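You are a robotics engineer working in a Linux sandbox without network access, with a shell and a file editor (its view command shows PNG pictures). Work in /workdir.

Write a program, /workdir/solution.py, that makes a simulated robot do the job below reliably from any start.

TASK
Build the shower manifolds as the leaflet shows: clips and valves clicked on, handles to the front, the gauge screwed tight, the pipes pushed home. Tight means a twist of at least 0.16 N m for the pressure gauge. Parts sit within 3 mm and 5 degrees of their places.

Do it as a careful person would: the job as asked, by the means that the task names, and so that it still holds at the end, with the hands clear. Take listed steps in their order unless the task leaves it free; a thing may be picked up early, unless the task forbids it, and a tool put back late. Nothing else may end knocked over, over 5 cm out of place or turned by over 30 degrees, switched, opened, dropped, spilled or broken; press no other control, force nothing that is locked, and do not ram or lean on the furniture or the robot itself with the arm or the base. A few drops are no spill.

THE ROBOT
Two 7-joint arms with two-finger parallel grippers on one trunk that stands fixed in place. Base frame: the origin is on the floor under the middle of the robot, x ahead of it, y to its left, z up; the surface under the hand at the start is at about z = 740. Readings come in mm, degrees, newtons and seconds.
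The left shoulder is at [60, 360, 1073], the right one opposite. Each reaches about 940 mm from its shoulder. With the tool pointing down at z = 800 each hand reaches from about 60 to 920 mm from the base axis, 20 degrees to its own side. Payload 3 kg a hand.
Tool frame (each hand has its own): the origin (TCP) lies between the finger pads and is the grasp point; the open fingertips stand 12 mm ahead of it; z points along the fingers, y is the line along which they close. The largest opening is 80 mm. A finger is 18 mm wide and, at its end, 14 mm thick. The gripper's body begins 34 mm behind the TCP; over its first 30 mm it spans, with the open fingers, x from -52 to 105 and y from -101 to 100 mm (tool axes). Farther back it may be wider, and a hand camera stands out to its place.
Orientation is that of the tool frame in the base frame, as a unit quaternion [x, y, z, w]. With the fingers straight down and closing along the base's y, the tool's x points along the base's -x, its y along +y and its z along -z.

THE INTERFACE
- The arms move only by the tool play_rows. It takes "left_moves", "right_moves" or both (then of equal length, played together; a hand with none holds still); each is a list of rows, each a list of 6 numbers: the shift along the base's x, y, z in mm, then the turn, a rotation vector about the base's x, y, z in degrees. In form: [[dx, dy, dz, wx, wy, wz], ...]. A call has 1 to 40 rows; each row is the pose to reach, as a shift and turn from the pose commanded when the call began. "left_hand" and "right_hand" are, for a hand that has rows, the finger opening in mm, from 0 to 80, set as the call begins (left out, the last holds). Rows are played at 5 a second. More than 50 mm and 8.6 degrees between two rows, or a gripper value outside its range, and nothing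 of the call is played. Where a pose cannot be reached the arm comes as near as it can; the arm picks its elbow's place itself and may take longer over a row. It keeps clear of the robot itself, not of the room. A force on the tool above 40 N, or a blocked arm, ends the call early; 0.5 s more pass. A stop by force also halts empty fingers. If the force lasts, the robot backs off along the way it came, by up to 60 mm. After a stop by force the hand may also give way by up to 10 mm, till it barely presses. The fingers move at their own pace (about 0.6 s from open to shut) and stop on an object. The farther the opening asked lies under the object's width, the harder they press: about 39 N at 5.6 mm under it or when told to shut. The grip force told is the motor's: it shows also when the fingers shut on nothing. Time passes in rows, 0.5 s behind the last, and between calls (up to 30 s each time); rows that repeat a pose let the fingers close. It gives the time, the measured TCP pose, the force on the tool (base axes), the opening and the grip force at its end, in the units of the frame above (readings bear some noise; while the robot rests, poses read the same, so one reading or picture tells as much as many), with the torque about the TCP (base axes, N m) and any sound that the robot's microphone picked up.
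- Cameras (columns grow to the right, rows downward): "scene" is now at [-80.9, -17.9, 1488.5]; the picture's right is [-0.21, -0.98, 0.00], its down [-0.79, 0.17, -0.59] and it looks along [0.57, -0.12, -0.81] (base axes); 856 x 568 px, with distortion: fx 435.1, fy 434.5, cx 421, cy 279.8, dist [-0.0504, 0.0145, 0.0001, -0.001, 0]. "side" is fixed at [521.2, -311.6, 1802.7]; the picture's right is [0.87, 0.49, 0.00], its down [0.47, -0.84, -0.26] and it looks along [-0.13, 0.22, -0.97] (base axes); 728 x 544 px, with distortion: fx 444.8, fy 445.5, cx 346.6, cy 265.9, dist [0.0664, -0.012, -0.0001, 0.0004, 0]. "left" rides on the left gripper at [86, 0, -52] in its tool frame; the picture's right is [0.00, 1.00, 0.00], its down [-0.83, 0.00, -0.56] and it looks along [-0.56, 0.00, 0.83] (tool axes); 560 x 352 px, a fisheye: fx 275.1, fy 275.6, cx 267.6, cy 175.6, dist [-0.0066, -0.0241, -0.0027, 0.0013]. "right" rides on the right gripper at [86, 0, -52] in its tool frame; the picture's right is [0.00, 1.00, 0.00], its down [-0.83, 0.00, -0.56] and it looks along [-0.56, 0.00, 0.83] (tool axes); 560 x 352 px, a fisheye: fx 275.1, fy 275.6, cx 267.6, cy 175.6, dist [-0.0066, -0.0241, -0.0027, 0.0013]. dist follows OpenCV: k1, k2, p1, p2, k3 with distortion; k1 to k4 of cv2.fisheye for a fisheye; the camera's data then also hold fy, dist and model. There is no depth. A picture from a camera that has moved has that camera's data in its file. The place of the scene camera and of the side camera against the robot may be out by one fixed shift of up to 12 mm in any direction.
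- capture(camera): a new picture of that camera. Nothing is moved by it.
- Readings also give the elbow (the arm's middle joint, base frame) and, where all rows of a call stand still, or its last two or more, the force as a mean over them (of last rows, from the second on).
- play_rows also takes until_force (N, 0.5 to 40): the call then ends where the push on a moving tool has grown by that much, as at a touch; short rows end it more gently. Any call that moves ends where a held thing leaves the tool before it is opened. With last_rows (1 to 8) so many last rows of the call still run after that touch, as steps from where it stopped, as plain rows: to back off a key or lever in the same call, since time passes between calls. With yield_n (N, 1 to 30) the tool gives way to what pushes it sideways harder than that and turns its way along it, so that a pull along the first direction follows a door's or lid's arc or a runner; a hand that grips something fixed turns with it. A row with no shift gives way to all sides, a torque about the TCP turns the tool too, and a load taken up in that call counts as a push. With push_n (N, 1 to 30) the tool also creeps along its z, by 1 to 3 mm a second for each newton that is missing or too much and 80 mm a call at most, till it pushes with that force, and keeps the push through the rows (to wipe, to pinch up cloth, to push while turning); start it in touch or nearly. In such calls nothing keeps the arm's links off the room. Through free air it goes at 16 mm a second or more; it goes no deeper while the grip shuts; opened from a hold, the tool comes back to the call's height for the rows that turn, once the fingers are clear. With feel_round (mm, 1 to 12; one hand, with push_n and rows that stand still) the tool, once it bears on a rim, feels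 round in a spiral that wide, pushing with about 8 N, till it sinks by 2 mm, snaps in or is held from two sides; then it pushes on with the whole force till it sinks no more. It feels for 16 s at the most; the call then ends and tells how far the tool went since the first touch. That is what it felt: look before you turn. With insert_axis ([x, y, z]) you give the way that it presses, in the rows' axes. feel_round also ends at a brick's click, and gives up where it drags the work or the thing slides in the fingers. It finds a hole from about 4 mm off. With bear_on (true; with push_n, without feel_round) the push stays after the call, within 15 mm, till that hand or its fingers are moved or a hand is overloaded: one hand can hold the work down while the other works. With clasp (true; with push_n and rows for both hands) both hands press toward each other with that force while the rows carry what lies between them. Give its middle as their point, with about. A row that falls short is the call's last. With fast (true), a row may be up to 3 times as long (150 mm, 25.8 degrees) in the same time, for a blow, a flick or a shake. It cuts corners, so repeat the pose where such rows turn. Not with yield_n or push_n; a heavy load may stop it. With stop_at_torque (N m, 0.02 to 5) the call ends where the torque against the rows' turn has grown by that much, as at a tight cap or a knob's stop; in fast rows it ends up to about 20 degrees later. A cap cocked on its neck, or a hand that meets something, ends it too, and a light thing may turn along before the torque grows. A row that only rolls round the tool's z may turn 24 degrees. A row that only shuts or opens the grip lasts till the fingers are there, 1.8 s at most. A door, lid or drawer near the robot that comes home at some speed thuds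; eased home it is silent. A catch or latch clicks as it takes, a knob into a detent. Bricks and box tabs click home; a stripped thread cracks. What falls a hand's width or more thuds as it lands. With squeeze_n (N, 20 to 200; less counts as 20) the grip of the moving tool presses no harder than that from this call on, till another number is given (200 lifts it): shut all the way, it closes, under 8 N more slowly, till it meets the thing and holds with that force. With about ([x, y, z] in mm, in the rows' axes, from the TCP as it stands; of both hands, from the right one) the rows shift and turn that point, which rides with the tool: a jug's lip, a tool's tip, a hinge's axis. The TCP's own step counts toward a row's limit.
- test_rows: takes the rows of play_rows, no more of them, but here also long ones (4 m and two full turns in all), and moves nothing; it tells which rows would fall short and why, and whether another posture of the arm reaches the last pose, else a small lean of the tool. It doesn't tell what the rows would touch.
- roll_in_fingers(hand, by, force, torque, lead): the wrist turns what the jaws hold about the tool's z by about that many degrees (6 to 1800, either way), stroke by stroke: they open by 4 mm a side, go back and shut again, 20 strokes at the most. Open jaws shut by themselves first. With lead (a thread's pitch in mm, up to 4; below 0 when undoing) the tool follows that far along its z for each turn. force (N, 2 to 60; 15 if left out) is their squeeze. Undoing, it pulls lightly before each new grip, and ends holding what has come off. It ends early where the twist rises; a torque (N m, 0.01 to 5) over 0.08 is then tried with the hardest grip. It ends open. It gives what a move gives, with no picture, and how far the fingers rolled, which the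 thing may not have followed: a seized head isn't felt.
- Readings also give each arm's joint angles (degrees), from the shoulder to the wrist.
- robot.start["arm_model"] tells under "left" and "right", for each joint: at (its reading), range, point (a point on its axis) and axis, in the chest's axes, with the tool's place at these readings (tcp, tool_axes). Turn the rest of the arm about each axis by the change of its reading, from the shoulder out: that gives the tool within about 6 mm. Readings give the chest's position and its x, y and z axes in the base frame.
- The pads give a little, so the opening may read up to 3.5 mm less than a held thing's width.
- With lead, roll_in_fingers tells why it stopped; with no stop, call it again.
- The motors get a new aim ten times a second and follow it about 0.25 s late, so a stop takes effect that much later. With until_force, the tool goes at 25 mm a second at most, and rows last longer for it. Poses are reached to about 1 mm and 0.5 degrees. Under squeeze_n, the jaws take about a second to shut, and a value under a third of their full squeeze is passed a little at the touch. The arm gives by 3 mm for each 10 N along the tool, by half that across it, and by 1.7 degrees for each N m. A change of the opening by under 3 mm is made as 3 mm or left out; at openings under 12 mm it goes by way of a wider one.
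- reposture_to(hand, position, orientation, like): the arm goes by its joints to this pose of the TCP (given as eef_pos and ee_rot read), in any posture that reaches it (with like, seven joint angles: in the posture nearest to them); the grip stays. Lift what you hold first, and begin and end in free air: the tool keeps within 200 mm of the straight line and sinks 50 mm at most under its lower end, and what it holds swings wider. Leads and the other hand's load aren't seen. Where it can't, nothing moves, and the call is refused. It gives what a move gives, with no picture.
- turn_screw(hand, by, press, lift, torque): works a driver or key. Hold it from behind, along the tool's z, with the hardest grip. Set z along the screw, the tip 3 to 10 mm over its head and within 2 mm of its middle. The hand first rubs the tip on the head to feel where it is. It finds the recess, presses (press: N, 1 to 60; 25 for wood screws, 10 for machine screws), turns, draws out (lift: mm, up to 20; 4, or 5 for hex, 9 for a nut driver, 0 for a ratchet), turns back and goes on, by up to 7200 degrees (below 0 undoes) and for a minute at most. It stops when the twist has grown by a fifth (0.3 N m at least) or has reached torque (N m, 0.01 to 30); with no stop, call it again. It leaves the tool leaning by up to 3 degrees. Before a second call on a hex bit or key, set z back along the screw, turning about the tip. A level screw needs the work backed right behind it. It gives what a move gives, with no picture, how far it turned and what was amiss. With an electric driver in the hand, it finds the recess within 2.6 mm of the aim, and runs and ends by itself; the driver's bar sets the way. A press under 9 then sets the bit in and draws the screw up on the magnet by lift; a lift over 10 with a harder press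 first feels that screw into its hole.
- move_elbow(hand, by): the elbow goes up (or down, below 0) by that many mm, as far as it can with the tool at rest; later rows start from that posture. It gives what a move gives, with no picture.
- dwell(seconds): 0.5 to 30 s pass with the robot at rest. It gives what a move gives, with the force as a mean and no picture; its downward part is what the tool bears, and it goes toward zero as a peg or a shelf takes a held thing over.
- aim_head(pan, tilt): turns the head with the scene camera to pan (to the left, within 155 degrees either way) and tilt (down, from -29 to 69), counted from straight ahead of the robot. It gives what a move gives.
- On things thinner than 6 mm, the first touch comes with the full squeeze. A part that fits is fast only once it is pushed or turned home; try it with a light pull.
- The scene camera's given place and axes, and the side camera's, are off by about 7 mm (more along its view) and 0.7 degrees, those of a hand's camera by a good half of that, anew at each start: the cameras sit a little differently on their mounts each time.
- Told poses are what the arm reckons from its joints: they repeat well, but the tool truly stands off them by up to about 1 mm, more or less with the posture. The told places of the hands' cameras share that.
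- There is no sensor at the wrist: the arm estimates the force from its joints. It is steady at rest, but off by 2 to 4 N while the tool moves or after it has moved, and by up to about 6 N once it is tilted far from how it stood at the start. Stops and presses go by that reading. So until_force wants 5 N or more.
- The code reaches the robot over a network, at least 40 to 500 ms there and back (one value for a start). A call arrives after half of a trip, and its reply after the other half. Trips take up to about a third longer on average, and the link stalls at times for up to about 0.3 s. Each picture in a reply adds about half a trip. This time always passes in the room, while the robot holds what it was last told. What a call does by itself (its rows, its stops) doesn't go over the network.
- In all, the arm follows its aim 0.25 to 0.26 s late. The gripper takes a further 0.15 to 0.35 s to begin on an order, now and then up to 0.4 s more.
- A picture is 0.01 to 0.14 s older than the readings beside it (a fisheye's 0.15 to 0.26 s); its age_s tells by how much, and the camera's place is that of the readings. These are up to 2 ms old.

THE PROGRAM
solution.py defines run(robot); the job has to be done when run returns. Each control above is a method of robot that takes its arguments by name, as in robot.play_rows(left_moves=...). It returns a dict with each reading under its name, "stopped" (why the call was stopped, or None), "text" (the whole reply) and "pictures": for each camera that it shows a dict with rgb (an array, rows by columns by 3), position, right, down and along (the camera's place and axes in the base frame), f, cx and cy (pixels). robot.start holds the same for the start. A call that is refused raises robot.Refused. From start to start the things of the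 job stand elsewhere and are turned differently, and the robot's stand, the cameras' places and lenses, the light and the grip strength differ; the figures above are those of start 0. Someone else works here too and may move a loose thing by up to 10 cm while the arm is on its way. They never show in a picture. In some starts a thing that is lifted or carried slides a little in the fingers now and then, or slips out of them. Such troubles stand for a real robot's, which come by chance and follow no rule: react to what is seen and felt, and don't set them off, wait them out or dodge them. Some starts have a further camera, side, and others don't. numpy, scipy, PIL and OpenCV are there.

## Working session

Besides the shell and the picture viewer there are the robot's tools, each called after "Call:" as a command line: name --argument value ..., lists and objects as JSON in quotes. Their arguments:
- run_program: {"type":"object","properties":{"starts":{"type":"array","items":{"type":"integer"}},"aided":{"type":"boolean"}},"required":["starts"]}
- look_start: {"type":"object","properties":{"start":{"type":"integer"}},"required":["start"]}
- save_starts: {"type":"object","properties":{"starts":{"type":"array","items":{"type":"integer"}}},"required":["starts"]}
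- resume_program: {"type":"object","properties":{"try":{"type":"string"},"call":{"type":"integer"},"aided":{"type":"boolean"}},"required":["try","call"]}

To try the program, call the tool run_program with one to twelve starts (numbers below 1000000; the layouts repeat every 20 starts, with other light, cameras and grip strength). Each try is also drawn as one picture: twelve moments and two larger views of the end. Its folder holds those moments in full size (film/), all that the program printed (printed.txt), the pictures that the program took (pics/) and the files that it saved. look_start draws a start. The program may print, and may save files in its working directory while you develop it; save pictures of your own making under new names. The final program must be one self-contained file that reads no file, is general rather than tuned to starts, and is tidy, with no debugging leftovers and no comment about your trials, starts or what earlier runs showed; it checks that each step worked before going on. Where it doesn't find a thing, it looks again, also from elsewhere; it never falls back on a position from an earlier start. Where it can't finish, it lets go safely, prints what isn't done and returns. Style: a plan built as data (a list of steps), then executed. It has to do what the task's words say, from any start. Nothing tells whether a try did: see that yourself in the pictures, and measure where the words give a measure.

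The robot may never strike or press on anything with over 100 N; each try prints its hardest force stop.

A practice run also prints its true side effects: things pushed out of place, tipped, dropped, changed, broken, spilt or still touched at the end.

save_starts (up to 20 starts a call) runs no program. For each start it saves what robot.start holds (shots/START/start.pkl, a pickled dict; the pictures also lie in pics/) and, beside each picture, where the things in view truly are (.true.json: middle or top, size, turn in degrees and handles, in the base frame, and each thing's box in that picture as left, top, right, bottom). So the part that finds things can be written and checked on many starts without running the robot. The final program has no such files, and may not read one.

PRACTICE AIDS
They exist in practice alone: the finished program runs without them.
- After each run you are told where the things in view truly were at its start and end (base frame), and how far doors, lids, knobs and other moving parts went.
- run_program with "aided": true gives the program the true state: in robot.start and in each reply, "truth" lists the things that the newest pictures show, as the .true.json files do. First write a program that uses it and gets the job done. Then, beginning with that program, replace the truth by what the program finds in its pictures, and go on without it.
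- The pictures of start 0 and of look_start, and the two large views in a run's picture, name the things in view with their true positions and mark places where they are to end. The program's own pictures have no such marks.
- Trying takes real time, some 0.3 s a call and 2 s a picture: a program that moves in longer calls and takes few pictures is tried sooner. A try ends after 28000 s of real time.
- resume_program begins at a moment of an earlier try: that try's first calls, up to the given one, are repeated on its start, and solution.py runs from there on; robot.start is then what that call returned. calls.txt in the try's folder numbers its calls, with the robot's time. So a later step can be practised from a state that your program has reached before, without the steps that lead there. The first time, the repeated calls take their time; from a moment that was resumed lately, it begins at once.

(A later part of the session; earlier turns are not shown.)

```bash
cd /workdir && wc -l src/*.py dev/*.py && cat src/a_geom.py src/b_models.py src/c_vision.py
```

```text
   204 src/a_geom.py
   105 src/b_models.py
   165 src/c_vision.py
   201 src/d_arm.py
   236 src/e_find.py
   107 src/f_bench.py
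   123 src/g_move.py
   105 src/h_survey.py
   263 src/i_hold.py
   136 src/j_handle.py
   224 src/k_mount.py
    57 src/z_plan.py
    43 dev/base.py
    47 dev/cam.py
    37 dev/dv.py
    24 dev/e1.py
    12 dev/e2.py
    17 dev/e3.py
    22 dev/e4.py
     5 dev/e5.py
    32 dev/e6.py
    46 dev/e7.py
    66 dev/e8.py
    24 dev/e9.py
     4 dev/ed.py
    22 dev/fitfing.py
    54 dev/fitparts.py
    43 dev/fitplate.py
    64 dev/hooks.py
    22 dev/sheet.py
   173 dev/stub.py
    26 dev/t1.py
    11 dev/t2.py
    16 dev/tdet.py
  2736 total
"""Builds the shower manifolds: finds the parts with the hands' cameras and mounts them in the leaflet's order."""

from collections import Counter, namedtuple

import cv2
import numpy as np
from scipy import ndimage
from scipy.spatial import cKDTree
from scipy.spatial.transform import Rotation

# ---------------------------------------------------------------- poses

EX, EY, EZ = np.eye(3)
DOWN = np.diag([-1.0, 1.0, -1.0])


def vec(*values):
    return np.array(values, float)


def unit(v):
    return v / (np.linalg.norm(v, axis=-1, keepdims=True) + 1e-12)


def turn(rotvec):
    """Rotation matrix of a rotation vector in degrees."""
    return cv2.Rodrigues(np.radians(np.asarray(rotvec, float)))[0]


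def rotvec(R):
    return Rotation.from_matrix(R).as_rotvec(degrees=True)


def angle(u, v):
    return float(np.degrees(np.arccos(np.clip(unit(u) @ unit(v), -1, 1))))


def heading(v):
    return float(np.degrees(np.arctan2(v[1], v[0])))


def wrap(a, period=360.0):
    return (a + period / 2) % period - period / 2


class Pose:
    """A rigid placement: a local point p lies at R p + t."""

    def __init__(self, t=(0, 0, 0), R=None):
        self.t = np.array(t, float)
        self.R = np.eye(3) if R is None else np.array(R, float)

    def __matmul__(self, other):
        return Pose(self(other.t), self.R @ other.R)

    def __call__(self, points):
        return np.asarray(points, float) @ self.R.T + self.t

    def inv(self):
        return Pose(-self.t @ self.R, self.R.T)

    def shifted(self, d):
        return Pose(self.t + d, self.R)

    def nudged(self, x):
        """Shifted by x[:3] and turned by x[3:6] about its own origin, in the outer axes."""
        return Pose(self.t + x[:3], turn(x[3:6]) @ self.R)

    def gap(self, other):
        """Distance in mm and angle in degrees to another pose."""
        return float(np.linalg.norm(self.t - other.t)), float(np.linalg.norm(rotvec(self.R @ other.R.T)))


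def level(t, yaw):
    return Pose(t, turn(yaw * EZ))


# ---------------------------------------------------------------- shapes

CORNERS = vec(*[(x, y, z) for x in (-1, 1) for y in (-1, 1) for z in (-1, 1)])
RIMS = vec(*[(np.cos(a), np.sin(a), z) for a in np.radians(range(0, 360, 30)) for z in (-1, 1)])


class Solid:
    """A box, or a cylinder along its own z, with half sizes and a colour."""

    def __init__(self, is_round, colour, pose, half):
        self.round, self.colour, self.pose, self.half = is_round, colour, pose, np.array(half, float)

    def at(self, pose):
        return Solid(self.round, self.colour, pose @ self.pose, self.half)

    def corners(self):
        return self.pose((RIMS if self.round else CORNERS) * self.half)

    def hit(self, origin, rays):
        """Distance along each ray to the solid, inf where it misses."""
        o = (origin - self.pose.t) @ self.pose.R / self.half
        d = rays @ self.pose.R / self.half
        d = np.where(np.abs(d) < 1e-9, 1e-9, d)
        a, b = (-1 - o) / d, (1 - o) / d
        near, far = np.minimum(a, b), np.maximum(a, b)
        if self.round:
            qa = d[:, 0] ** 2 + d[:, 1] ** 2
            qb = d[:, :2] @ o[:2]
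            disc = qb * qb - qa * (o[:2] @ o[:2] - 1)
            root = np.sqrt(np.maximum(disc, 0))
            near = np.where(disc > 0, np.maximum((-qb - root) / qa, near[:, 2]), np.inf)
            far = np.minimum((-qb + root) / qa, far[:, 2])
        else:
            near, far = near.max(1), far.min(1)
        return np.where((near <= far) & (near > 0), near, np.inf)

    def distance(self, points):
        """Signed distance of points from the surface."""
        q = np.abs((points - self.pose.t) @ self.pose.R)
        if self.round:
            q = np.stack([np.hypot(q[..., 0], q[..., 1]), q[..., 2]], -1) - self.half[1:]
        else:
            q = q - self.half
        return np.linalg.norm(np.maximum(q, 0), axis=-1) + np.minimum(q.max(-1), 0)

    def edges(self, eye, step):
        """Points (in units of the half sizes) and tangents of the lines that may show from eye."""
        def spread(half):
            n = int(np.clip(round(2 * half / step), 1, 40))
            return (np.arange(n) + 0.5) * 2 / n - 1

        points, tangents = [], []
        if self.round:
            a = np.pi * spread(np.pi * self.half[0])
            for z in (-1, 1):
                points.append(np.stack([np.cos(a), np.sin(a), 0 * a + z], 1))
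                tangents.append(np.stack([-np.sin(a), np.cos(a), 0 * a], 1))
            e = (eye - self.pose.t) @ self.pose.R
            ratio = self.half[0] / (np.hypot(e[0], e[1]) + 1e-9)
            z = spread(self.half[2])
            for side in (-1, 1) if ratio < 0.9 else ():
                b = np.arctan2(e[1], e[0]) + side * np.arccos(ratio)
                points.append(np.stack([0 * z + np.cos(b), 0 * z + np.sin(b), z], 1))
                tangents.append(np.tile(EZ, (len(z), 1)))
        else:
            for k in range(3):
                s = spread(self.half[k])
                for u, v in ((-1, -1), (-1, 1), (1, -1), (1, 1)):
                    points.append(np.roll(np.stack([s, 0 * s + u, 0 * s + v], 1), k, 1))
                    tangents.append(np.tile(np.eye(3)[k], (len(s), 1)))
        return np.vstack(points), np.vstack(tangents) @ self.pose.R.T


def box(colour, xs, ys, zs):
    lo, hi = np.sort([xs, ys, zs], 1).T
    return Solid(False, colour, Pose((lo + hi) / 2), (hi - lo) / 2)


def rod(colour, radius, span, axis=2, at=(0, 0, 0)):
    direction = np.eye(3)[axis]
    pose = Pose(vec(*at) + direction * np.mean(span), np.roll(np.eye(3), 2 - axis, 1))
    return Solid(True, colour, pose, (radius, radius, abs(span[1] - span[0]) / 2))


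def placed(solids, pose):
    return [s.at(pose) for s in solids]


def cast(solids, origin, rays):
    """For each ray the distance to the nearest solid and its index (-1: none)."""
    depth, index = np.full(len(rays), np.inf), np.full(len(rays), -1)
    for i, s in enumerate(solids):
        to = s.pose.t - origin
        reach = to @ to - s.half @ s.half
        pick = np.flatnonzero(rays @ to > np.sqrt(reach)) if reach > 0 else np.arange(len(rays))
        if len(pick):
            d = s.hit(origin, rays[pick])
            nearer = d < depth[pick]
            depth[pick[nearer]], index[pick[nearer]] = d[nearer], i
    return depth, index


def surface_points(solids, step=5.0):
    """Points spread over the edges and faces of the solids."""
    points = []
    for s in solids:
        axes = [np.linspace(-1, 1, int(2 * h / step) + 2) for h in s.half]
        u = np.stack(np.meshgrid(*axes, indexing="ij"), -1).reshape(-1, 3)
        u = u[np.abs(u).max(1) == 1]
        if s.round:
            u[:, :2] *= (np.abs(u[:, :2]).max(1) / (np.linalg.norm(u[:, :2], axis=1) + 1e-9))[:, None]
        points.append(s.pose(u * s.half))
    return np.vstack(points)


def clearance(points, solids, far=60.0):
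    """The least distance from the points to the solids, or far if it is more."""
    lo, hi = points.min(0), points.max(0)
    for s in solids:
        extent = np.abs(s.pose.R) @ s.half
        if (np.maximum(lo - s.pose.t, s.pose.t - hi) - extent).max() < far:
            near = points[(np.abs(points - s.pose.t) < extent + max(far, 0)).all(1)]
            if len(near):
                far = min(far, float(s.distance(near).min()))
    return far


# ---------------------------------------------------------------- the things

ROW_X = {"red": 55.0, "blue": -55.0}
CRADLE_Y = (92.0, -92.0)
SEAT_Z = 14.0
BAR = 24.0
PITCH = 55.0
PORT_Z = 28.0
STUB_TOP = 48.0
BOARD = 6.0
TRAY = vec(165, 115)
TRAY_HEIGHT = 12.0
RAIL = 8.0


def plate_solids():
    """Origin in the middle of the top face, x from the cold row to the hot row."""
    cradle = [box("black", (-12.65, 12.65), (-8.05, 8.05), (0, 13.75))]
    for a in (-1, 1):
        cradle.append(box("black", (a * 12.65, a * 20.4), (-8.05, 8.05), (0, 37)))
        cradle += [box("black", (a * 20.4, a * 26), (b * 8.6, b * 12.4), (0, 28.5)) for b in (-1, 1)]
    solids = [box("grey", (-109.7, 109.7), (-169.8, 169.8), (-0.5, 0)),
              box("unseen", (-109.6, 109.6), (-169.7, 169.7), (-BOARD, -0.5))]
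    for colour, x in ROW_X.items():
        solids.append(box(colour, (x - 30.1, x + 30.1), (124.9, 165.4), (0, 0.05)))
        for y in CRADLE_Y:
            solids += placed(cradle, Pose((x, y, 0)))
    return solids


def manifold_solids(colour):
    """Origin under the middle port, x from the coloured inlet to the closed end."""
    axis = (0, 0, BAR / 2)
    solids = [box("brass", (-104.5, 104.5), (-11.7, 11.7), (0.3, BAR - 0.3)), rod(colour, 10.9, (-157.7, -118), 0, axis),
              rod("unseen", 14.6, (-118, -104.5), 0, axis), rod("unseen", 14.6, (104.5, 117), 0, axis)]
    for x in (-PITCH / 2, PITCH / 2):
        solids.append(box(colour, (x - 9.2, x + 9.2), (-12, 12), (0, BAR)))
    for x in (-PITCH, 0, PITCH):
        solids.append(rod("brass", 11, (BAR - 0.3, PORT_Z), 2, (x, 0, 0)))
        stud = colour == "red" and x > 0
        solids.append(rod("brass", 5, (PORT_Z, 40), 2, (x, 0, 0)) if stud
                      else rod("copper", 7.3, (PORT_Z, STUB_TOP - 0.4), 2, (x, 0, 0)))
    return solids


def clip_solids(colour):
    """Origin between the feet, x along the bridge."""
    legs = [box(colour, (s * 21.5, s * 25.35), (-7.7, 7.7), (0.2, 25)) for s in (-1, 1)]
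    return legs + [box(colour, (-25.35, 25.35), (-7.7, 7.7), (25, 29.8))]


def gauge_solids(colour):
    """Origin under the nut."""
    return [rod(colour, 24.8, (26, 45.8)), rod("white", 22.1, (45, 45.85)), rod("brass", 10.5, (0, 26))]


def valve_solids(colour):
    """Origin in the lower mouth, the handle toward -x; both ends are alike."""
    return [rod(colour, 12.7, (0.2, 21.3)), rod(colour, 12.7, (42.7, 63.8)), rod("brass", 11.4, (21.3, 42.7)),
            rod("hole", 8.1, (0.15, 1)), rod("hole", 8.1, (63, 63.85)), rod("brass", 3, (-18, -10), 0, (0, 0, 32)),
            box(colour, (-27.2, -17.3), (-4.2, 4.2), (16.1, 47.9))]


def pipe_solids(colour):
    """Origin in the lower mouth."""
    return [rod(colour, 7.75, (0, 90)), rod("hole", 5.3, (-0.05, 1)), rod("hole", 5.3, (89, 90.05))]


SOLIDS = {"manifold": manifold_solids, "clip": clip_solids, "gauge": gauge_solids,
          "valve": valve_solids, "pipe": pipe_solids}
POINTS = {kind: surface_points(solids("red"), 3.5) for kind, solids in SOLIDS.items()}
PLATE = plate_solids()
PLATE_POINTS = surface_points([s for s in PLATE if s.colour == "black"], 3.0)

# ---------------------------------------------------------------- the hand

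CAMERA = Pose((86, 0, -52), Rotation.from_matrix([[0, -0.8268, -0.5625], [1, 0, 0], [0, -0.5625, 0.8268]]).as_matrix())


def pad_solids(opening):
    """The finger ends as the hand's camera sees them."""
    solids = []
    for s in (-1, 1):
        def across(a, b):
            return s * (opening / 2 + a), s * (opening / 2 + b)

        solids += [box("black", (-10.1, 9), across(0.6, 8.9), (-5.6, 8.6)),
                   box("white", (-10.1, 9), across(8.9, 13.8), (-5.6, 8.6)),
                   box("unseen", (-10, 8), across(-1, 1.5), (-6, 11)),
                   box("unseen", (-10, 10), across(10.5, 30), (-40, -7))]
    return solids


def hand_solids(opening, pad=0.0):
    """Fingers (the first four), body, camera and wrist, as room that the hand takes up."""
    solids = []
    for s in (-1, 1):
        o = opening / 2
        solids += [box("unseen", (-9.5 - pad, 9.5 + pad), (s * (o - pad), s * (o + 14 + pad)), (-9 - pad, 11.5)),
                   box("unseen", (-10.5, 10.5), (s * (o + 6), s * (o + 26)), (-34, -9))]
    return solids + [box("unseen", (-22, 22), (-101, 101), (-100, -34)), box("unseen", (-53, -22), (-20, 20), (-92, -46)),
                     box("unseen", (68, 106), (-17, 17), (-72, -34)), box("unseen", (22, 75), (-7, 7), (-92, -58)),
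                     rod("unseen", 52, (-260, -100))]


# ---------------------------------------------------------------- pictures

class View:
    """A picture with its camera's pose (x right, y down, z along)."""

    def __init__(self, picture, mount=None):
        self.picture = picture
        self.rgb = np.asarray(picture["rgb"], np.float32)
        self.fisheye = picture.get("model") == "fisheye"
        self.focal = vec(picture["f"], picture.get("fy", picture["f"]))
        self.centre = vec(picture["cx"], picture["cy"])
        self.k = np.concatenate([np.asarray(picture.get("dist", []), float), np.zeros(5)])
        axes = np.array([picture["right"], picture["down"], picture["along"]], float).T
        self.told = Pose(picture["position"], Rotation.from_matrix(axes).as_matrix())
        self.pose = self.told if mount is None else self.told @ mount
        self.tool, self.blockers, self.maps = None, [], {}

    def _bend(self, s):
        k = self.k
        if self.fisheye:
            return 1 + s * (k[0] + s * (k[1] + s * (k[2] + s * k[3])))
        return 1 + s * (k[0] + s * (k[1] + s * k[4]))

    def project(self, points, pose=None):
        c = (pose or self.pose).inv()(points)
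        r = np.hypot(c[..., 0], c[..., 1]) + 1e-9
        a = np.minimum(np.arctan2(r, c[..., 2]), 1.35 if self.fisheye else 1.0)
        a = a if self.fisheye else np.tan(a)
        return self.centre + self.focal * c[..., :2] * (a * self._bend(a * a) / r)[..., None]

    def rays(self, pixels):
        q = (np.asarray(pixels, float) - self.centre) / self.focal
        r = np.linalg.norm(q, axis=-1) + 1e-9
        a = r
        for _ in range(8):
            a = r / self._bend(np.minimum(a * a, 2.0))
        a = a if self.fisheye else np.arctan(a)
        return np.concatenate([q * (np.sin(a) / r)[..., None], np.cos(a)[..., None]], -1) @ self.pose.R.T

    def inside(self, pixels, margin=4):
        size = vec(self.rgb.shape[1], self.rgb.shape[0])
        ok = ((pixels > margin) & (pixels < size - 1 - margin)).all(-1)
        if self.fisheye:
            ok &= np.linalg.norm((pixels - self.centre) / self.focal, axis=-1) < 0.93
        return ok

    def sample(self, pixels, image=None):
        image = self.rgb if image is None else image
        flat = np.asarray(pixels, np.float32).reshape(-1, 2)
        grid = np.resize(flat, (len(flat) // 1000 + 1, 1000, 2))
        out = cv2.remap(image, grid, None, cv2.INTER_LINEAR, borderMode=cv2.BORDER_REPLICATE)
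        return out.reshape((-1,) + image.shape[2:])[:len(flat)].reshape(pixels.shape[:-1] + image.shape[2:])


def likeness(colour, rgb):
    """Grows by about one from the usual surroundings to a thing of this colour."""
    r, g, b = rgb[..., 0], rgb[..., 1], rgb[..., 2]
    if colour == "red":
        return np.clip(((r - g - np.maximum(g - b, 0)) / (r + g + 12) - 0.12) / 0.2, 0, 1)
    if colour == "blue":
        return np.clip((b - r) / (b + r + 12), -0.05, 0.32) / 0.16
    if colour == "copper":
        return (r - g) / (r + g + 12) / 0.13
    if colour == "brass":
        return (r + g - 2 * b) / (r + g + 2 * b + 24) / 0.25
    if colour in ("white", "pale", "grey"):
        return np.log(b + 10) / 0.4
    return -np.log(r + g + b + 30) / 0.45


RANK = {"hole": 9, "red": 8, "blue": 8, "black": 7, "white": 6, "copper": 5, "grey": 3, "brass": 2}


def outline(view, solids, others, pose, step=3.5):
    """The visible colour borders of the solids: (solid, point on it, pixel, outward normal, colour inside)."""
    parts = []
    for i, s in enumerate(solids):
        if s.colour in RANK:
            u, tangent = s.edges(pose.t, step * np.linalg.norm(s.pose.t - pose.t) / view.focal[0])
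            parts.append((np.full(len(u), i), u, s.pose(u * s.half), tangent))
    index, u, points, tangent = (np.concatenate(column) for column in zip(*parts))
    pixels = view.project(points, pose)
    along = view.project(points + 0.2 * tangent, pose) - pixels
    normal = unit(along)[:, ::-1] * vec(1, -1)
    offsets = vec(-2.2, -0.25, 0.25, 2.2)
    rays = view.rays(pixels[:, None] + offsets[:, None] * normal[:, None]) @ view.pose.R @ pose.R.T
    everything = solids + others
    depth, hit = (a.reshape(-1, 4) for a in cast(everything, pose.t, rays.reshape(-1, 3)))
    colours = np.array([s.colour for s in everything] + [""])[hit]
    rank = np.array([RANK.get(s.colour, 0) for s in everything] + [0])[hit]
    distance = np.linalg.norm(points - pose.t, axis=1)
    keep = view.inside(pixels) & (colours[:, 1] != colours[:, 2])
    keep &= (colours[:, 0] == colours[:, 1]) & (colours[:, 2] == colours[:, 3]) & (colours != "unseen").all(1)
    keep &= ((hit[:, 1] == index) | (hit[:, 2] == index)) & (depth[:, 1:3].min(1) > distance - 4)
    keep &= ~((hit >= len(solids)) & (depth < distance[:, None] - 4)).any(1)
    flip = rank[:, 2] > rank[:, 1]
    normal[flip] *= -1
    inner = np.where(flip, colours[:, 2], colours[:, 1])
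    inner = np.where((inner == "white") & (colours == "grey").any(1), "pale", inner)
    return index[keep], u[keep], pixels[keep], normal[keep], inner[keep]


def find_borders(view, pixels, normal, inner, span):
    """How far along each normal the border truly lies, and how clearly it shows."""
    t = np.arange(-span - 2.5, span + 2.51, 0.5)
    line = pixels[:, None] + t[:, None] * normal[:, None]
    side = normal[:, None, ::-1] * vec(1, -1)
    profile = (view.sample(line - side) + view.sample(line) + view.sample(line + side)) / 3
    like = np.zeros(profile.shape[:2])
    for colour in set(inner):
        like[inner == colour] = likeness(colour, profile[inner == colour])
    step = like[:, 2:-8] - like[:, 8:-2]
    step = np.clip(np.where((inner == "pale")[:, None], 1.5 * np.abs(step), step), 0, 1)
    slope = np.linalg.norm(profile[:, 4:-6] - profile[:, 6:-4], axis=2)
    best = np.argmax(step * np.sqrt(slope) * np.exp(-0.5 * (t[5:-5] / span) ** 2), 1)
    rows = np.arange(len(pixels))
    window = profile[rows[:, None], best[:, None] + np.arange(11)]
    change = window[:, :3].mean(1) - window[:, -3:].mean(1)
    fall = np.maximum(((window[:, :-1] - window[:, 1:]) * unit(change)[:, None]).sum(2), 0)
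    fall = np.maximum(fall - 0.3 * fall.max(1, keepdims=True), 0)
    offset = t[5:-5][best] + fall @ (np.arange(10) * 0.5 - 2.25) / (fall.sum(1) + 1e-6)
    return offset, np.clip(step[rows, best] * 2 - 0.3, 0, 1) * np.clip(np.linalg.norm(change, axis=1) / 25, 0, 1)


def fit(model, sigma, views, others=(), spans=(8, 5, 3, 2, 2), noise=0.6):
    """Fits parameters x (near zero, by sigma) so that the borders of model(x) meet those in the views.

    model(x) gives for each view the camera's pose and the solids. Returns x, the share of the
    borders that were met, their number and the uncertainty of x.
    """
    sigma = np.asarray(sigma, float)
    free = np.flatnonzero(sigma > 0)
    x, share, count, spread = np.zeros(len(sigma)), 0.0, 0, sigma.copy()
    for span in spans:
        marks = []
        for view, (pose, solids) in zip(views, model(x)):
            index, u, pixels, normal, inner = outline(view, solids, list(others) + view.blockers, pose)
            offset, weight = find_borders(view, pixels, normal, inner, span) if len(u) else (u[:, 0], u[:, 0])
            marks.append((index, u, pixels + offset[:, None] * normal, normal, weight))
        weight = np.concatenate([m[4] for m in marks])
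        if len(weight) < 8:
            return x, 0.0, 0, sigma

        def misses(y):
            out = []
            for view, (pose, solids), (index, u, target, normal, _) in zip(views, model(y), marks):
                axes = np.array([s.pose.R * s.half for s in solids])[index]
                points = np.einsum("nij,nj->ni", axes, u) + np.array([s.pose.t for s in solids])[index]
                out.append(((view.project(points, pose) - target) * normal).sum(1))
            return np.concatenate(out)

        first = misses(x)
        J = np.stack([(misses(x + 0.02 * np.eye(len(x))[k]) - first) / 0.02 for k in free], 1)
        dx, r = np.zeros(len(free)), first
        for scale in np.geomspace(span, max(0.6, span / 5), 6):
            w = weight / (1 + (r / scale) ** 2) ** 2 / (3 * noise ** 2)
            H = J.T @ (J * w[:, None]) + np.diag(sigma[free] ** -2)
            dx = -np.linalg.solve(H, J.T @ (w * first) + x[free] / sigma[free] ** 2)
            r = first + J @ dx
        x[free] += dx
        spread[free] = np.sqrt(np.diag(np.linalg.inv(H)))
        share, count = float(np.mean((np.abs(r) < 1.1) & (weight > 0.25))), len(r)
    return x, share, count, spread
```

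```bash
cd /workdir && cat src/d_arm.py src/e_find.py src/f_bench.py
```

```text
# ---------------------------------------------------------------- the arms

class Trouble(Exception):
    """A step went wrong in a way that another attempt may mend."""


class Lost(Trouble):
    """A part is not where it should be."""

    def __init__(self, message, where):
        super().__init__(message)
        self.where = where


class Kinematics:
    """The arm's joints, to tell which poses it reaches and in what posture."""

    def __init__(self, start, side):
        model = start["arm_model"][side]
        chest = Pose(start["chest position"], np.array(start["chest axes"]).T)
        self.at, self.range = np.array(model["at"]), np.array(model["range"])
        self.range[2] = (-28, 28)
        self.points, self.axes = chest(model["point"]), unit(np.array(model["axis"]) @ chest.R.T)
        self.tool = chest @ Pose(model["tcp"], Rotation.from_matrix(np.array(model["tool_axes"]).T).as_matrix())
        self.shoulder = self.points[0]

    def forward(self, q):
        """The tool's pose, and each joint's point and axis."""
        chain, points, axes = Pose(), [], []
        for point, axis, change in zip(self.points, self.axes, q - self.at):
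            points.append(chain(point))
            axes.append(chain.R @ axis)
            R = turn(axis * change)
            chain = chain @ Pose(point - R @ point, R)
        return chain @ self.tool, np.array(points), np.array(axes)

    def solve(self, pose, margin=4.0):
        """Joint angles with the elbow up and away from all limits, or None."""
        lo, hi = self.range[:, 0] + margin, self.range[:, 1] - margin
        wrist = pose((0, 0, -200)) - self.shoulder
        q = vec(heading(wrist) * self.axes[0][2], 5, 0, 115, 0, 60, 0)
        tool, _, axes = self.forward(q)
        twist = wrap(heading(pose.R[:, 1]) - heading(tool.R[:, 1])) * axes[6][2]
        q[6] = wrap(twist - self.range[6].mean()) + self.range[6].mean()
        for _ in range(40):
            q = np.clip(q, lo, hi)
            tool, points, axes = self.forward(q)
            miss = np.concatenate([pose.t - tool.t, 4 * rotvec(pose.R @ tool.R.T)])
            if np.linalg.norm(miss) < 1:
                return q
            J = np.vstack([np.radians(np.cross(axes, tool.t - points).T), 4 * axes.T])
            freedom = vec(1, 1, 0.15, 1, 1, 1, 1)
            for _ in range(2):
                step = freedom * (J.T @ np.linalg.solve((J * freedom) @ J.T + 0.02 * np.eye(6), miss))
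                freedom[((q <= lo) & (step < 0)) | ((q >= hi) & (step > 0))] = 1e-4
            q = q + step * min(1.0, 20 / np.abs(step).max())
        return None


class Arm:
    """One arm. Poses are those of the tool as its own camera places it among the things."""

    def __init__(self, robot, side):
        self.robot, self.side = robot, side
        self.kin = Kinematics(robot.start, side)
        self.outward = 1.0 if side == "left" else -1.0
        self.mount, self.shift, self.bias = Pose(), np.zeros(3), np.zeros(3)
        self.part, self.hold, self.grip, self.doubt = None, None, None, 1.0
        self.looks, self.clicks = 0, 0
        self.read(robot.start)
        self.aim = self.reading

    def read(self, reply):
        def get(name):
            return np.array(reply[f"{self.side}_{name}"], float)

        self.reading = Pose(get("eef_pos"), Rotation.from_quat(get("ee_rot")).as_matrix())
        self.force = get("mean force") if f"{self.side}_mean force" in reply else get("force")
        self.torque, self.joints, self.opening = get("wrist_torque"), get("joint angles"), float(get("opening"))
        self.reply = reply
        self.clicks += any(line.startswith("heard") and ("snap" in line or "click" in line)
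                           for line in reply["text"].splitlines())
        if self.part and self.opening < max(self.hold.width - 8, self.hold.width / 2):
            part, self.part, self.aim = self.part, None, self.reading
            note_move(self, "SLIP")  #DEV
            raise Lost(f"the {part} slipped out of the fingers", self.pose.t)

    @property
    def pose(self):
        return self.reading.shifted(self.bias)

    @property
    def goal(self):
        return self.aim.shifted(self.bias)

    def path(self, poses, step, swing):
        """Poses at small steps on straight lines through the poses; a roll goes the way that the wrist allows."""
        steps = []
        for last, target in zip(poses, poses[1:]):
            d, w = target.t - last.t, rotvec(target.R @ last.R.T)
            joints = self.kin.solve(target) if np.linalg.norm(w) > 100 else None
            if joints is not None:
                roll = (w @ last.R[:, 2]) * (self.kin.forward(self.joints)[2][6] @ self.reading.R[:, 2])
                if abs(self.joints[6] + roll - joints[6]) > 200:
                    w = w - 360 * unit(w)
            n = int(np.ceil(max(np.linalg.norm(d) / step, np.linalg.norm(w) / swing, 1)))
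            steps += [last.nudged(np.concatenate([d, w]) * i / n) for i in range(1, n + 1)]
        return steps

    def rows(self, poses):
        """Rows for poses, with the turn carried on smoothly past half a circle."""
        rows, before = [], np.zeros(3)
        for p in poses:
            w = rotvec(p.R @ self.goal.R.T)
            before = min((w, w - 360 * unit(w)), key=lambda c: np.linalg.norm(c - before))
            rows.append([round(float(c), 3) for c in (*(p.t - self.goal.t), *before)])
        return rows

    def move(self, *targets, step=40.0, swing=8.0, rest=1, opening=None, **options):
        """Goes through the targets in straight lines. Returns why it stopped early, or None."""
        poses = self.path([self.goal, *(targets or [self.goal])], step, swing)
        poses += poses[-1:] * rest
        if opening is not None:
            options[f"{self.side}_hand"] = float(np.clip(opening, 0, 80))
        while poses:
            batch, poses = poses[:40], poses[40:]
            self.read(self.robot.play_rows(**{f"{self.side}_moves": self.rows(batch)}, **options))
            self.aim = batch[-1].shifted(-self.bias)
            note_move(self, options)  #DEV
            off, turned = self.reading.gap(self.aim)
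            if self.reply["stopped"] or {"push_n", "yield_n"} & set(options) or off > 3 or turned > 2.5:
                self.aim = self.reading
                return self.reply["stopped"] or (None if {"push_n", "yield_n"} & set(options) else "short")
        return None

    def withdraw(self, shift):
        """Moves away by the shift, also where a push was still on."""
        target = self.pose.shifted(shift)
        if self.move(target, step=20) and self.pose.gap(target)[0] > 6:
            self.move(target, step=20)

    def take(self, part, hold, doubt=1.0):
        """Shuts the fingers on the part; doubt scales how far it may sit from where the hold has it."""
        self.move(opening=0, rest=0)
        if not hold.width - 5 < self.opening < hold.width + 3:
            self.move(opening=hold.opening, rest=0)
            raise Lost(f"the fingers missed the {part}", self.pose.t)
        self.part, self.hold, self.grip, self.doubt = part, hold, hold.tool.inv(), doubt

    def release(self):
        self.part = None
        self.move(opening=self.hold.opening, rest=0)

    def can_follow(self, *targets):
        rows = self.rows(self.path([self.goal, *targets], 120, 25))
        if len(rows) > 40:
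            return False
        reply = self.robot.test_rows(**{f"{self.side}_moves": rows})
        if "short" in reply["text"]: log("  test", self.side, reply["text"][:400])  #DEV
        return "short" not in reply["text"]

    def reposture(self, pose):
        """Goes to the pose by the joints, into the posture with the elbow up."""
        joints = self.kin.solve(pose)
        if joints is None:
            raise Trouble(f"the {self.side} arm does not reach")
        target = pose.shifted(-self.bias)
        try:
            self.read(self.robot.reposture_to(hand=self.side, position=target.t.tolist(), like=joints.tolist(),
                                              orientation=Rotation.from_matrix(target.R).as_quat().tolist()))
        except self.robot.Refused as refusal:
            raise Trouble(f"the {self.side} arm cannot change its posture ({refusal})")
        self.aim = self.reading
        note_move(self, {"reposture": joints.round()})  #DEV

    def look(self):
        """A picture from this hand's camera, taken while the tool is free."""
        reply = self.robot.capture(camera=self.side)
        self.truth = reply.get("truth")  #DEV
        picture = dict(reply["pictures"][self.side])
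        picture["position"] = np.asarray(picture["position"]) + self.shift
        view = View(picture, self.mount)
        view.tool = view.told @ CAMERA.inv()
        view.blockers = placed(hand_solids(self.opening, 1.5)[:5], view.tool)
        self.looks += 1
        self.bias += (view.tool.t - self.reading.t - self.bias) / min(self.looks, 8)
        note_view(self, view)  #DEV
        self.aim = view.tool.shifted(-self.bias)
        return view

    def at_ease(self, pose):
        """The pose, moved toward or away from the shoulder to where the wrist can turn freely."""
        out = (pose.t - self.kin.shoulder) * vec(1, 1, 0)
        return pose.shifted(unit(out) * np.clip(np.linalg.norm(out), 430, 620) - out)

    def viewpoint(self, spot, distance, yaw, tilt):
        """The tool pose at which the camera looks at the spot; tilt 34 looks straight down."""
        R = turn(yaw * EZ) @ turn(tilt * EY) @ DOWN
        return Pose(spot - R @ CAMERA((0, 0, distance)), R)


# ---------------------------------------------------------------- finding things

class Part:
    def __init__(self, kind, colour, pose, score=0.0):
        self.kind, self.colour, self.pose, self.score = kind, colour, pose, score
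        self.shape = SOLIDS[kind](colour)
        self.sort, self.step, self.confirmed = (kind, colour), None, False

    @property
    def solids(self):
        return placed(self.shape, self.pose)

    @property
    def points(self):
        return self.pose(POINTS[self.kind])

    @property
    def middle(self):
        return self.pose(MIDDLE[self.kind])

    def __str__(self):
        return f"{self.colour} {self.kind}" if self.kind in ("manifold", "valve", "pipe") else self.kind


MIDDLE = {"manifold": (0, 0, 12), "clip": (0, 0, 18), "gauge": (0, 0, 30), "valve": (0, 0, 32), "pipe": (0, 0, 45)}


def ring(radius, z, n=8):
    return [(radius * np.cos(a), radius * np.sin(a), z) for a in np.arange(n) * 2 * np.pi / n]


# Points of a part that show its colour, and points next to them that do not.
PROBES = {
    "manifold": ([(x, 0, 14) for x in (-152, -138, -124)] + [(x, y, 22) for x in (-27.5, 27.5) for y in (-7, 7)],
                 [(x, 0, 22) for x in (-170, -100, -70, 0, 60)]),
    "clip": ([(x, y, 27.5) for x in (-21, -10, 0, 10, 21) for y in (-3, 3)]
             + [(x, y, z) for x in (-23, 23) for z in (4, 11, 18) for y in (-3, 3)],
             [(x, 0, 8) for x in (-8, 8)] + [(x, 0, 28) for x in (-35, 35)]),
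    "dial": (ring(16, 45.8), ring(26, 45.8)),
    "case": (ring(19, 32), [(0, 0, 3)] + ring(34, 36, 4)),
    "standing valve": (ring(10.3, 63.8, 12) + [(x, 0, z) for x in (-20, -24) for z in (47, 42, 36)], ring(17, 63.8)),
    "lying valve": ([p for z in (4, 15, 49, 60) for p in ring(8, z, 4)] + [(-23, 0, z) for z in (20, 26, 32, 38, 44)],
                    [(5, 0, 32), (0, 0, 32), (0, 0, -10), (0, 0, 74)]),
    "pipe": ([(0, 0, z) for z in range(4, 90, 9)], ring(14, 84, 4)),
}


def rest(kind, rotation):
    """The part turned by the rotation vector, its lowest point at height 0 and its middle over the origin."""
    R = turn(rotation[0]) @ turn(rotation[1]) if len(rotation) == 2 else turn(rotation)
    depth = max(-s.pose.t[2] + (np.hypot(*s.pose.R[2, :2]) * s.half[0] + abs(s.pose.R[2, 2]) * s.half[2] if s.round
                                else np.abs(s.pose.R[2]) @ s.half) for s in placed(SOLIDS[kind]("red"), Pose(R=R)))
    middle = R @ MIDDLE[kind]
    return Pose((-middle[0], -middle[1], depth), R)


# The ways a part can rest: its pose, the turn about the vertical after which it looks the same, its probes.
RESTS = {
    "manifold": [(rest("manifold", (a, 0, 0)), 360, "manifold") for a in (0, 90, -90)],
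    "clip": [(rest("clip", w), period, "clip")
             for w, period in (((0, 0, 0), 180), ((90, 0, 0), 360), ((180, 0, 0), 180), ((0, 90, 0), 360))],
    "gauge": [(rest("gauge", (a, 0, 0)), period, probes)
              for a, period, probes in ((0, 0, "dial"), (180, 0, "case"), (90, 360, "case"), (61, 360, "dial"))],
    "valve": [(rest("valve", (0, 0, 0)), 360, "standing valve"),
              (rest("valve", ((90, 0, 0), (0, 0, 18))), 360, "lying valve")],
    "pipe": [(rest("pipe", (0, 0, 0)), 0, "pipe"), (rest("pipe", (90, 0, 0)), 180, "pipe")],
}


def colour_map(view, colour):
    """How much each pixel looks like the colour, from 0 to 1; NaN where the hand hides the room."""
    if colour not in view.maps:
        rgb = cv2.GaussianBlur(view.rgb, (0, 0), 0.7)
        r, g, b = rgb[..., 0], rgb[..., 1], rgb[..., 2]
        if colour in ("white", "black"):
            light = likeness(colour, rgb)
            out = np.clip(1.6 * cv2.morphologyEx(light, cv2.MORPH_TOPHAT, np.ones((61, 61))) - 0.4, 0, 1)
            out *= np.clip((rgb.min(2) / (rgb.max(2) + 1) - 0.58) / 0.14, 0, 1)
        elif colour == "blue":
            out = np.clip(likeness(colour, rgb) - 0.8, 0, 1)
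        elif colour == "wood":
            out = np.clip(((g - b) / (g + b + 12) - 0.07) / 0.05, 0, 1) * np.clip((g / (r + 1) - 0.6) / 0.06, 0, 1)
        elif colour == "cloth":
            out = np.clip(((r - g) / (r + g + 12) - 0.18) / 0.06, 0, 1)
        else:
            out = likeness(colour, rgb)
        if "hidden" not in view.maps:
            grid = np.stack(np.meshgrid(np.arange(0, rgb.shape[1], 4), np.arange(0, rgb.shape[0], 4)), -1) + 1.5
            hidden = cast(view.blockers, view.pose.t, view.rays(grid).reshape(-1, 3))[1].reshape(grid.shape[:2]) >= 0
            hidden = np.kron(hidden | ~view.inside(grid, 1), np.ones((4, 4), bool))
            view.maps["hidden"] = hidden[:rgb.shape[0], :rgb.shape[1]]
        view.maps[colour] = np.where(view.maps["hidden"], np.nan, out).astype(np.float32)
    return view.maps[colour]


class Grid:
    """A patch of the room, seen from above in level slices."""

    def __init__(self, views, centre, half, cell=2.0):
        self.views, self.cell, self.slices = views, cell, {}
        axes = [c + np.arange(-h, h, cell) for c, h in zip(centre, half)]
        self.xy = np.stack(np.meshgrid(*axes, indexing="ij"), -1)

    def seen(self, colour, z):
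        """The colour at this height in each view."""
        points = np.dstack([self.xy, np.full(self.xy.shape[:2], z)])
        return np.array([v.sample(v.project(points), colour_map(v, colour)) for v in self.views])

    def agreed(self, colour, z):
        """The colour at this height as far as the views agree on it."""
        key = (colour, round(z / 3))
        if key not in self.slices:
            seen = self.seen(colour, 3.0 * key[1])
            count = (~np.isnan(seen)).sum(0)
            mean = np.nansum(seen, 0) / np.maximum(count, 1)
            least = np.nan_to_num(np.fmin.reduce(seen, 0))
            self.slices[key] = ((mean + least) / 2 * np.where(count < min(2, len(seen)), 0.8, 1)).astype(np.float32)
        return self.slices[key]

    def match(self, colour, points):
        """For each place of the origin, the mean colour at the points."""
        total = np.zeros(self.xy.shape[:2], np.float32)
        n, m = total.shape
        for x, y, z in points:
            i, j = round(x / self.cell), round(y / self.cell)
            if abs(i) < n and abs(j) < m:
                total[max(0, -i):n - max(0, i), max(0, -j):m - max(0, j)] += \
                    self.agreed(colour, z)[max(0, i):n + min(0, i), max(0, j):m + min(0, j)]
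        return total / len(points)


def guesses(grid, kind, colour, floors, limit):
    """Likely poses of such parts, the best first. floors: for each height, where in the grid they may rest on it."""
    found = []
    for resting, period, probes in RESTS[kind]:
        shown, (on, off) = "white" if probes == "dial" else colour, PROBES[probes]
        best = np.zeros(grid.xy.shape[:2], np.float32)
        choice, poses = np.zeros(best.shape, int), []
        for z, where in floors:
            for yaw in np.arange(0, period or 1, 3 if kind == "manifold" else 9):
                poses.append(level((0, 0, z), yaw) @ resting)
                score = where * (grid.match(shown, poses[-1](on)) - 0.6 * grid.match(shown, poses[-1](off)))
                choice[score > best] = len(poses) - 1
                best = np.maximum(best, score)
        peaks = np.argwhere((best > 0.33) & (best == ndimage.maximum_filter(best, 9)))
        last = []
        for i, j in sorted(peaks.tolist(), key=lambda p: -best[p[0], p[1]]):
            if len(last) < limit and all(np.hypot(i - a, j - b) > 5 for a, b in last):
                last.append((i, j))
                found.append((best[i, j], poses[choice[i, j]].shifted(vec(*grid.xy[i, j], 0))))
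    return sorted(found, key=lambda f: -f[0])


def refine(part, views, others, shift=4.0, lift=2.0, lean=1.0, spin=6.0, spans=(7, 4, 3, 2)):
    """The part's pose that best meets the views, and the share of its borders that show there."""
    centre = Pose(part.middle)
    local = centre.inv() @ part.pose

    def model(x):
        solids = placed(part.shape, centre.nudged(x) @ local)
        return [(v.pose, solids) for v in views]

    near = [s for s in others if s.distance(centre.t) < 220]
    x, share, count, _ = fit(model, (shift, shift, lift, lean, lean, spin), views, near, spans)
    return centre.nudged(x) @ local, share * min(1.0, count / 40)


def is_gone(part, views, others):
    """Whether the views have a clear sight of the part's place and do not show it there."""
    if sum(len(outline(v, part.solids, others + v.blockers, v.pose)[0]) for v in views) < 50:
        return False
    return refine(part, views, others, spans=(7, 3, 2))[1] < 0.35


def find_handle(valve, views, others):
    """The valve's pose, turned about its axis to where the views show a handle beside its body."""
    points = surface_points(valve.shape[-1:], 4.0)
    body = valve.solids[:3] + [s for s in others if s.colour == valve.colour and s.distance(valve.middle) < 120]

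    def shown(pose):
        total = 0.0
        for view in views:
            clear = pose(points)[cast(body, view.pose.t, unit(pose(points) - view.pose.t))[1] < 0]
            if len(clear):
                total += np.nansum(view.sample(view.project(clear), colour_map(view, valve.colour)) - 0.45)
        return total

    if abs(valve.pose.R[2, 2]) > 0.7:
        yaws = range(0, 360, 10)
    else:
        yaws = (0, 2 * heading(valve.pose.R[2]))
    return max((valve.pose @ level((0, 0, 0), yaw) for yaw in yaws), key=shown)


def settle(part, views, others):
    """Fits a part that rests on something: level if that meets the views, else leaning."""
    if part.kind == "valve":
        part.pose = refine(part, views, others, lift=0.6, lean=0.5, spans=(7, 4))[0]
        part.pose = find_handle(part, views, others)
    pose, share = refine(part, views, others, lift=0.6, lean=0.5)
    if share < 0.85:
        part.pose = pose
        leaning, better = refine(part, views, others, lift=3.0, lean=6.0, spans=(7, 5, 3, 2))
        if better > share + 0.06:
            pose, share = leaning, better - 0.03
    part.pose = pose
    return share


def detect(views, centre, half, wanted, bench, least):
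    """The parts of the wanted sorts, {(kind, colour): number}, that the views show in a patch of the room."""
    grid, others = Grid(views, centre, half), bench.solids()
    heights = bench.floor(np.dstack([grid.xy, grid.xy[..., 0]])).round(1)
    floors = [(z, ndimage.maximum_filter(heights == z, 15)) for z in np.unique(heights)]
    rails = [(bench.table + TRAY_HEIGHT + RAIL, 1.0)]
    candidates = [(match, Part(kind, colour, pose)) for (kind, colour), number in wanted.items() for match, pose
                  in guesses(grid, kind, colour, floors + rails * (kind == "manifold"), number + 2)[:2 * number + 4]]
    found = []
    for needed in (0.75, (0.75 + least) / 2, least):
        def fits_in(part):
            taken = [s for p in found for s in p.solids] + [s for s in others if s.colour in RANK]
            return (sum(p.sort == part.sort for p in found) < wanted[part.sort]
                    and clearance(part.points[::3], taken) > -3)

        for match, part in sorted(candidates, key=lambda c: -c[0]):
            if part not in found and fits_in(part):
                part.score = settle(part, views, others + [s for p in found for s in p.solids])
                if part.score > 0.85 and match > 0.55 and fits_in(part):
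                    found.append(part)
        for _, part in sorted(candidates, key=lambda c: -c[1].score - 0.3 * c[0]):
            if part not in found and part.score > needed and fits_in(part):
                found.append(part)
        candidates = [c for c in candidates if c[1].score > 0.25]
    return found


# ---------------------------------------------------------------- the table and what is on it

STOCK = {"left": {("manifold", "red"): 1, ("manifold", "blue"): 1, ("clip", "white"): 4},
         "right": {("gauge", "black"): 1, ("valve", "red"): 2, ("valve", "blue"): 3,
                   ("pipe", "red"): 2, ("pipe", "blue"): 3}}
PEGS = [(x, y) for x in (-110, -30, 45, 120) for y in (75, 0, -75) if x < 100 or y >= 0]
FITTING_POINTS = {"left": surface_points([box("wood", (x - 5, x + 5), (-30, 105), (0, RAIL)) for x in (-56, 84)], 3.0),
                  "right": surface_points([rod("wood", 5.5, (0, 13), 2, (x, y, 0)) for x, y in PEGS], 3.0)}


def rim(half, margin, step=12.0):
    """Points round a rectangle about the origin that is wider by the margin."""
    a, b = vec(*half) + margin
    return ([(x, s * b, 0) for x in np.arange(-a, a, step) for s in (-1, 1)]
            + [(s * a, y, 0) for y in np.arange(-b, b, step) for s in (-1, 1)])


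def best_place(grid, z, yaws, score):
    """The level pose at which score(turned pose), a map over the grid, is highest, and that score."""
    maps = np.array([score(level((0, 0, z), yaw)) for yaw in yaws])
    k, i, j = np.unravel_index(np.argmax(maps), maps.shape)
    return level((*grid.xy[i, j], z), yaws[k]), float(maps[k, i, j])


def spot_plate(views, centre, half, z):
    """The plate's rough pose from its red and blue patches."""
    grid = Grid(views, centre, half, 3.0)
    inside, outside = rim((30, 20), -4) + rim((30, 20), -12), rim((30, 20), 5)

    def score(pose):
        maps = [grid.match(colour, pose(vec(x, 145, 0) + inside)) - grid.match(colour, pose(vec(x, 145, 0) + outside))
                for colour, x in ROW_X.items()]
        return np.minimum(*maps) + 0.2 * np.maximum(*maps)

    return best_place(grid, z, np.arange(-20, 21, 2), score)


def spot_tray(views, near, z):
    grid = Grid(views, near, TRAY + 130)
    inside, outside = rim(TRAY, -3) + rim(TRAY, -8), rim(TRAY, 3) + rim(TRAY, 8)
    return best_place(grid, z, np.arange(-8, 8.1, 1),
                      lambda pose: grid.match("wood", pose(inside)) - grid.match("wood", pose(outside)))


def cloth_points(views, centre, half, floor):
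    """Points that fill the room which cloth takes up in all the views."""
    grid = Grid(views, centre, half, 6.0)
    for view in views:
        mask = np.nan_to_num(colour_map(view, "cloth")) > 0.5
        mask = ndimage.binary_fill_holes(ndimage.binary_closing(ndimage.binary_opening(mask), iterations=6))
        view.maps["heap"] = np.where(view.maps["hidden"], np.nan, mask).astype(np.float32)
    points = []
    for z in np.arange(floor + 15, floor + 170, 6):
        seen = grid.seen("heap", z)
        full = ((seen > 0.5).sum(0) >= 2) & ~(seen <= 0.5).any(0)
        points += [(x, y, z) for x, y in grid.xy[ndimage.binary_opening(full)]]
    return np.array(points).reshape(-1, 3)


class Bench:
    """What is known of the things on the table."""

    def __init__(self, plate):
        self.plate, self.trays, self.clutter = plate, {}, np.zeros((0, 3))
        self.loose, self.mounted = [], {}

    @property
    def table(self):
        return self.plate.t[2] - BOARD

    def parts(self, *without):
        return [p for p in self.loose + list(self.mounted.values()) if p not in without]

    def missing(self):
        """How many parts of each sort are not accounted for."""
        return Counter(STOCK["left"]) + Counter(STOCK["right"]) - Counter(p.sort for p in self.parts())

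    def seat(self, step):
        return (self.mounted[step.base].pose if step.base else self.plate) @ step.seat

    def boards(self):
        return [(self.plate, vec(110, 170))] + [(pose, TRAY) for pose in self.trays.values()]

    def floor(self, points):
        """The height of the table, the plate or a tray under each point."""
        z = np.full(np.shape(points)[:-1], self.table)
        for pose, half in self.boards():
            z = np.where((np.abs(pose.inv()(points)[..., :2]) < half).all(-1), pose.t[2], z)
        return z

    def solids(self, *without):
        """All that may hide a part from a camera."""
        return placed(PLATE[2:], self.plate) + [s for p in self.parts(*without) for s in p.solids]

    def obstacles(self, *without):
        """Points on all that a hand must keep clear of."""
        points = [self.clutter, self.plate(PLATE_POINTS)]
        points += [pose(FITTING_POINTS[side]) for side, pose in self.trays.items()]
        points += [pose(rim(half, 0, 4.0)) for pose, half in self.boards()]
        return np.vstack(points + [p.points for p in self.parts(*without)])

    def keep_out_behind(self, pose, depth, ys):
        """Keeps the hands off the leaflet, which leans back behind the work."""
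        self.clutter = np.vstack([self.clutter, pose([(depth + 0.4 * z, y, z) for y in np.arange(*ys, 9)
                                                      for z in range(0, 300, 9)])])
```

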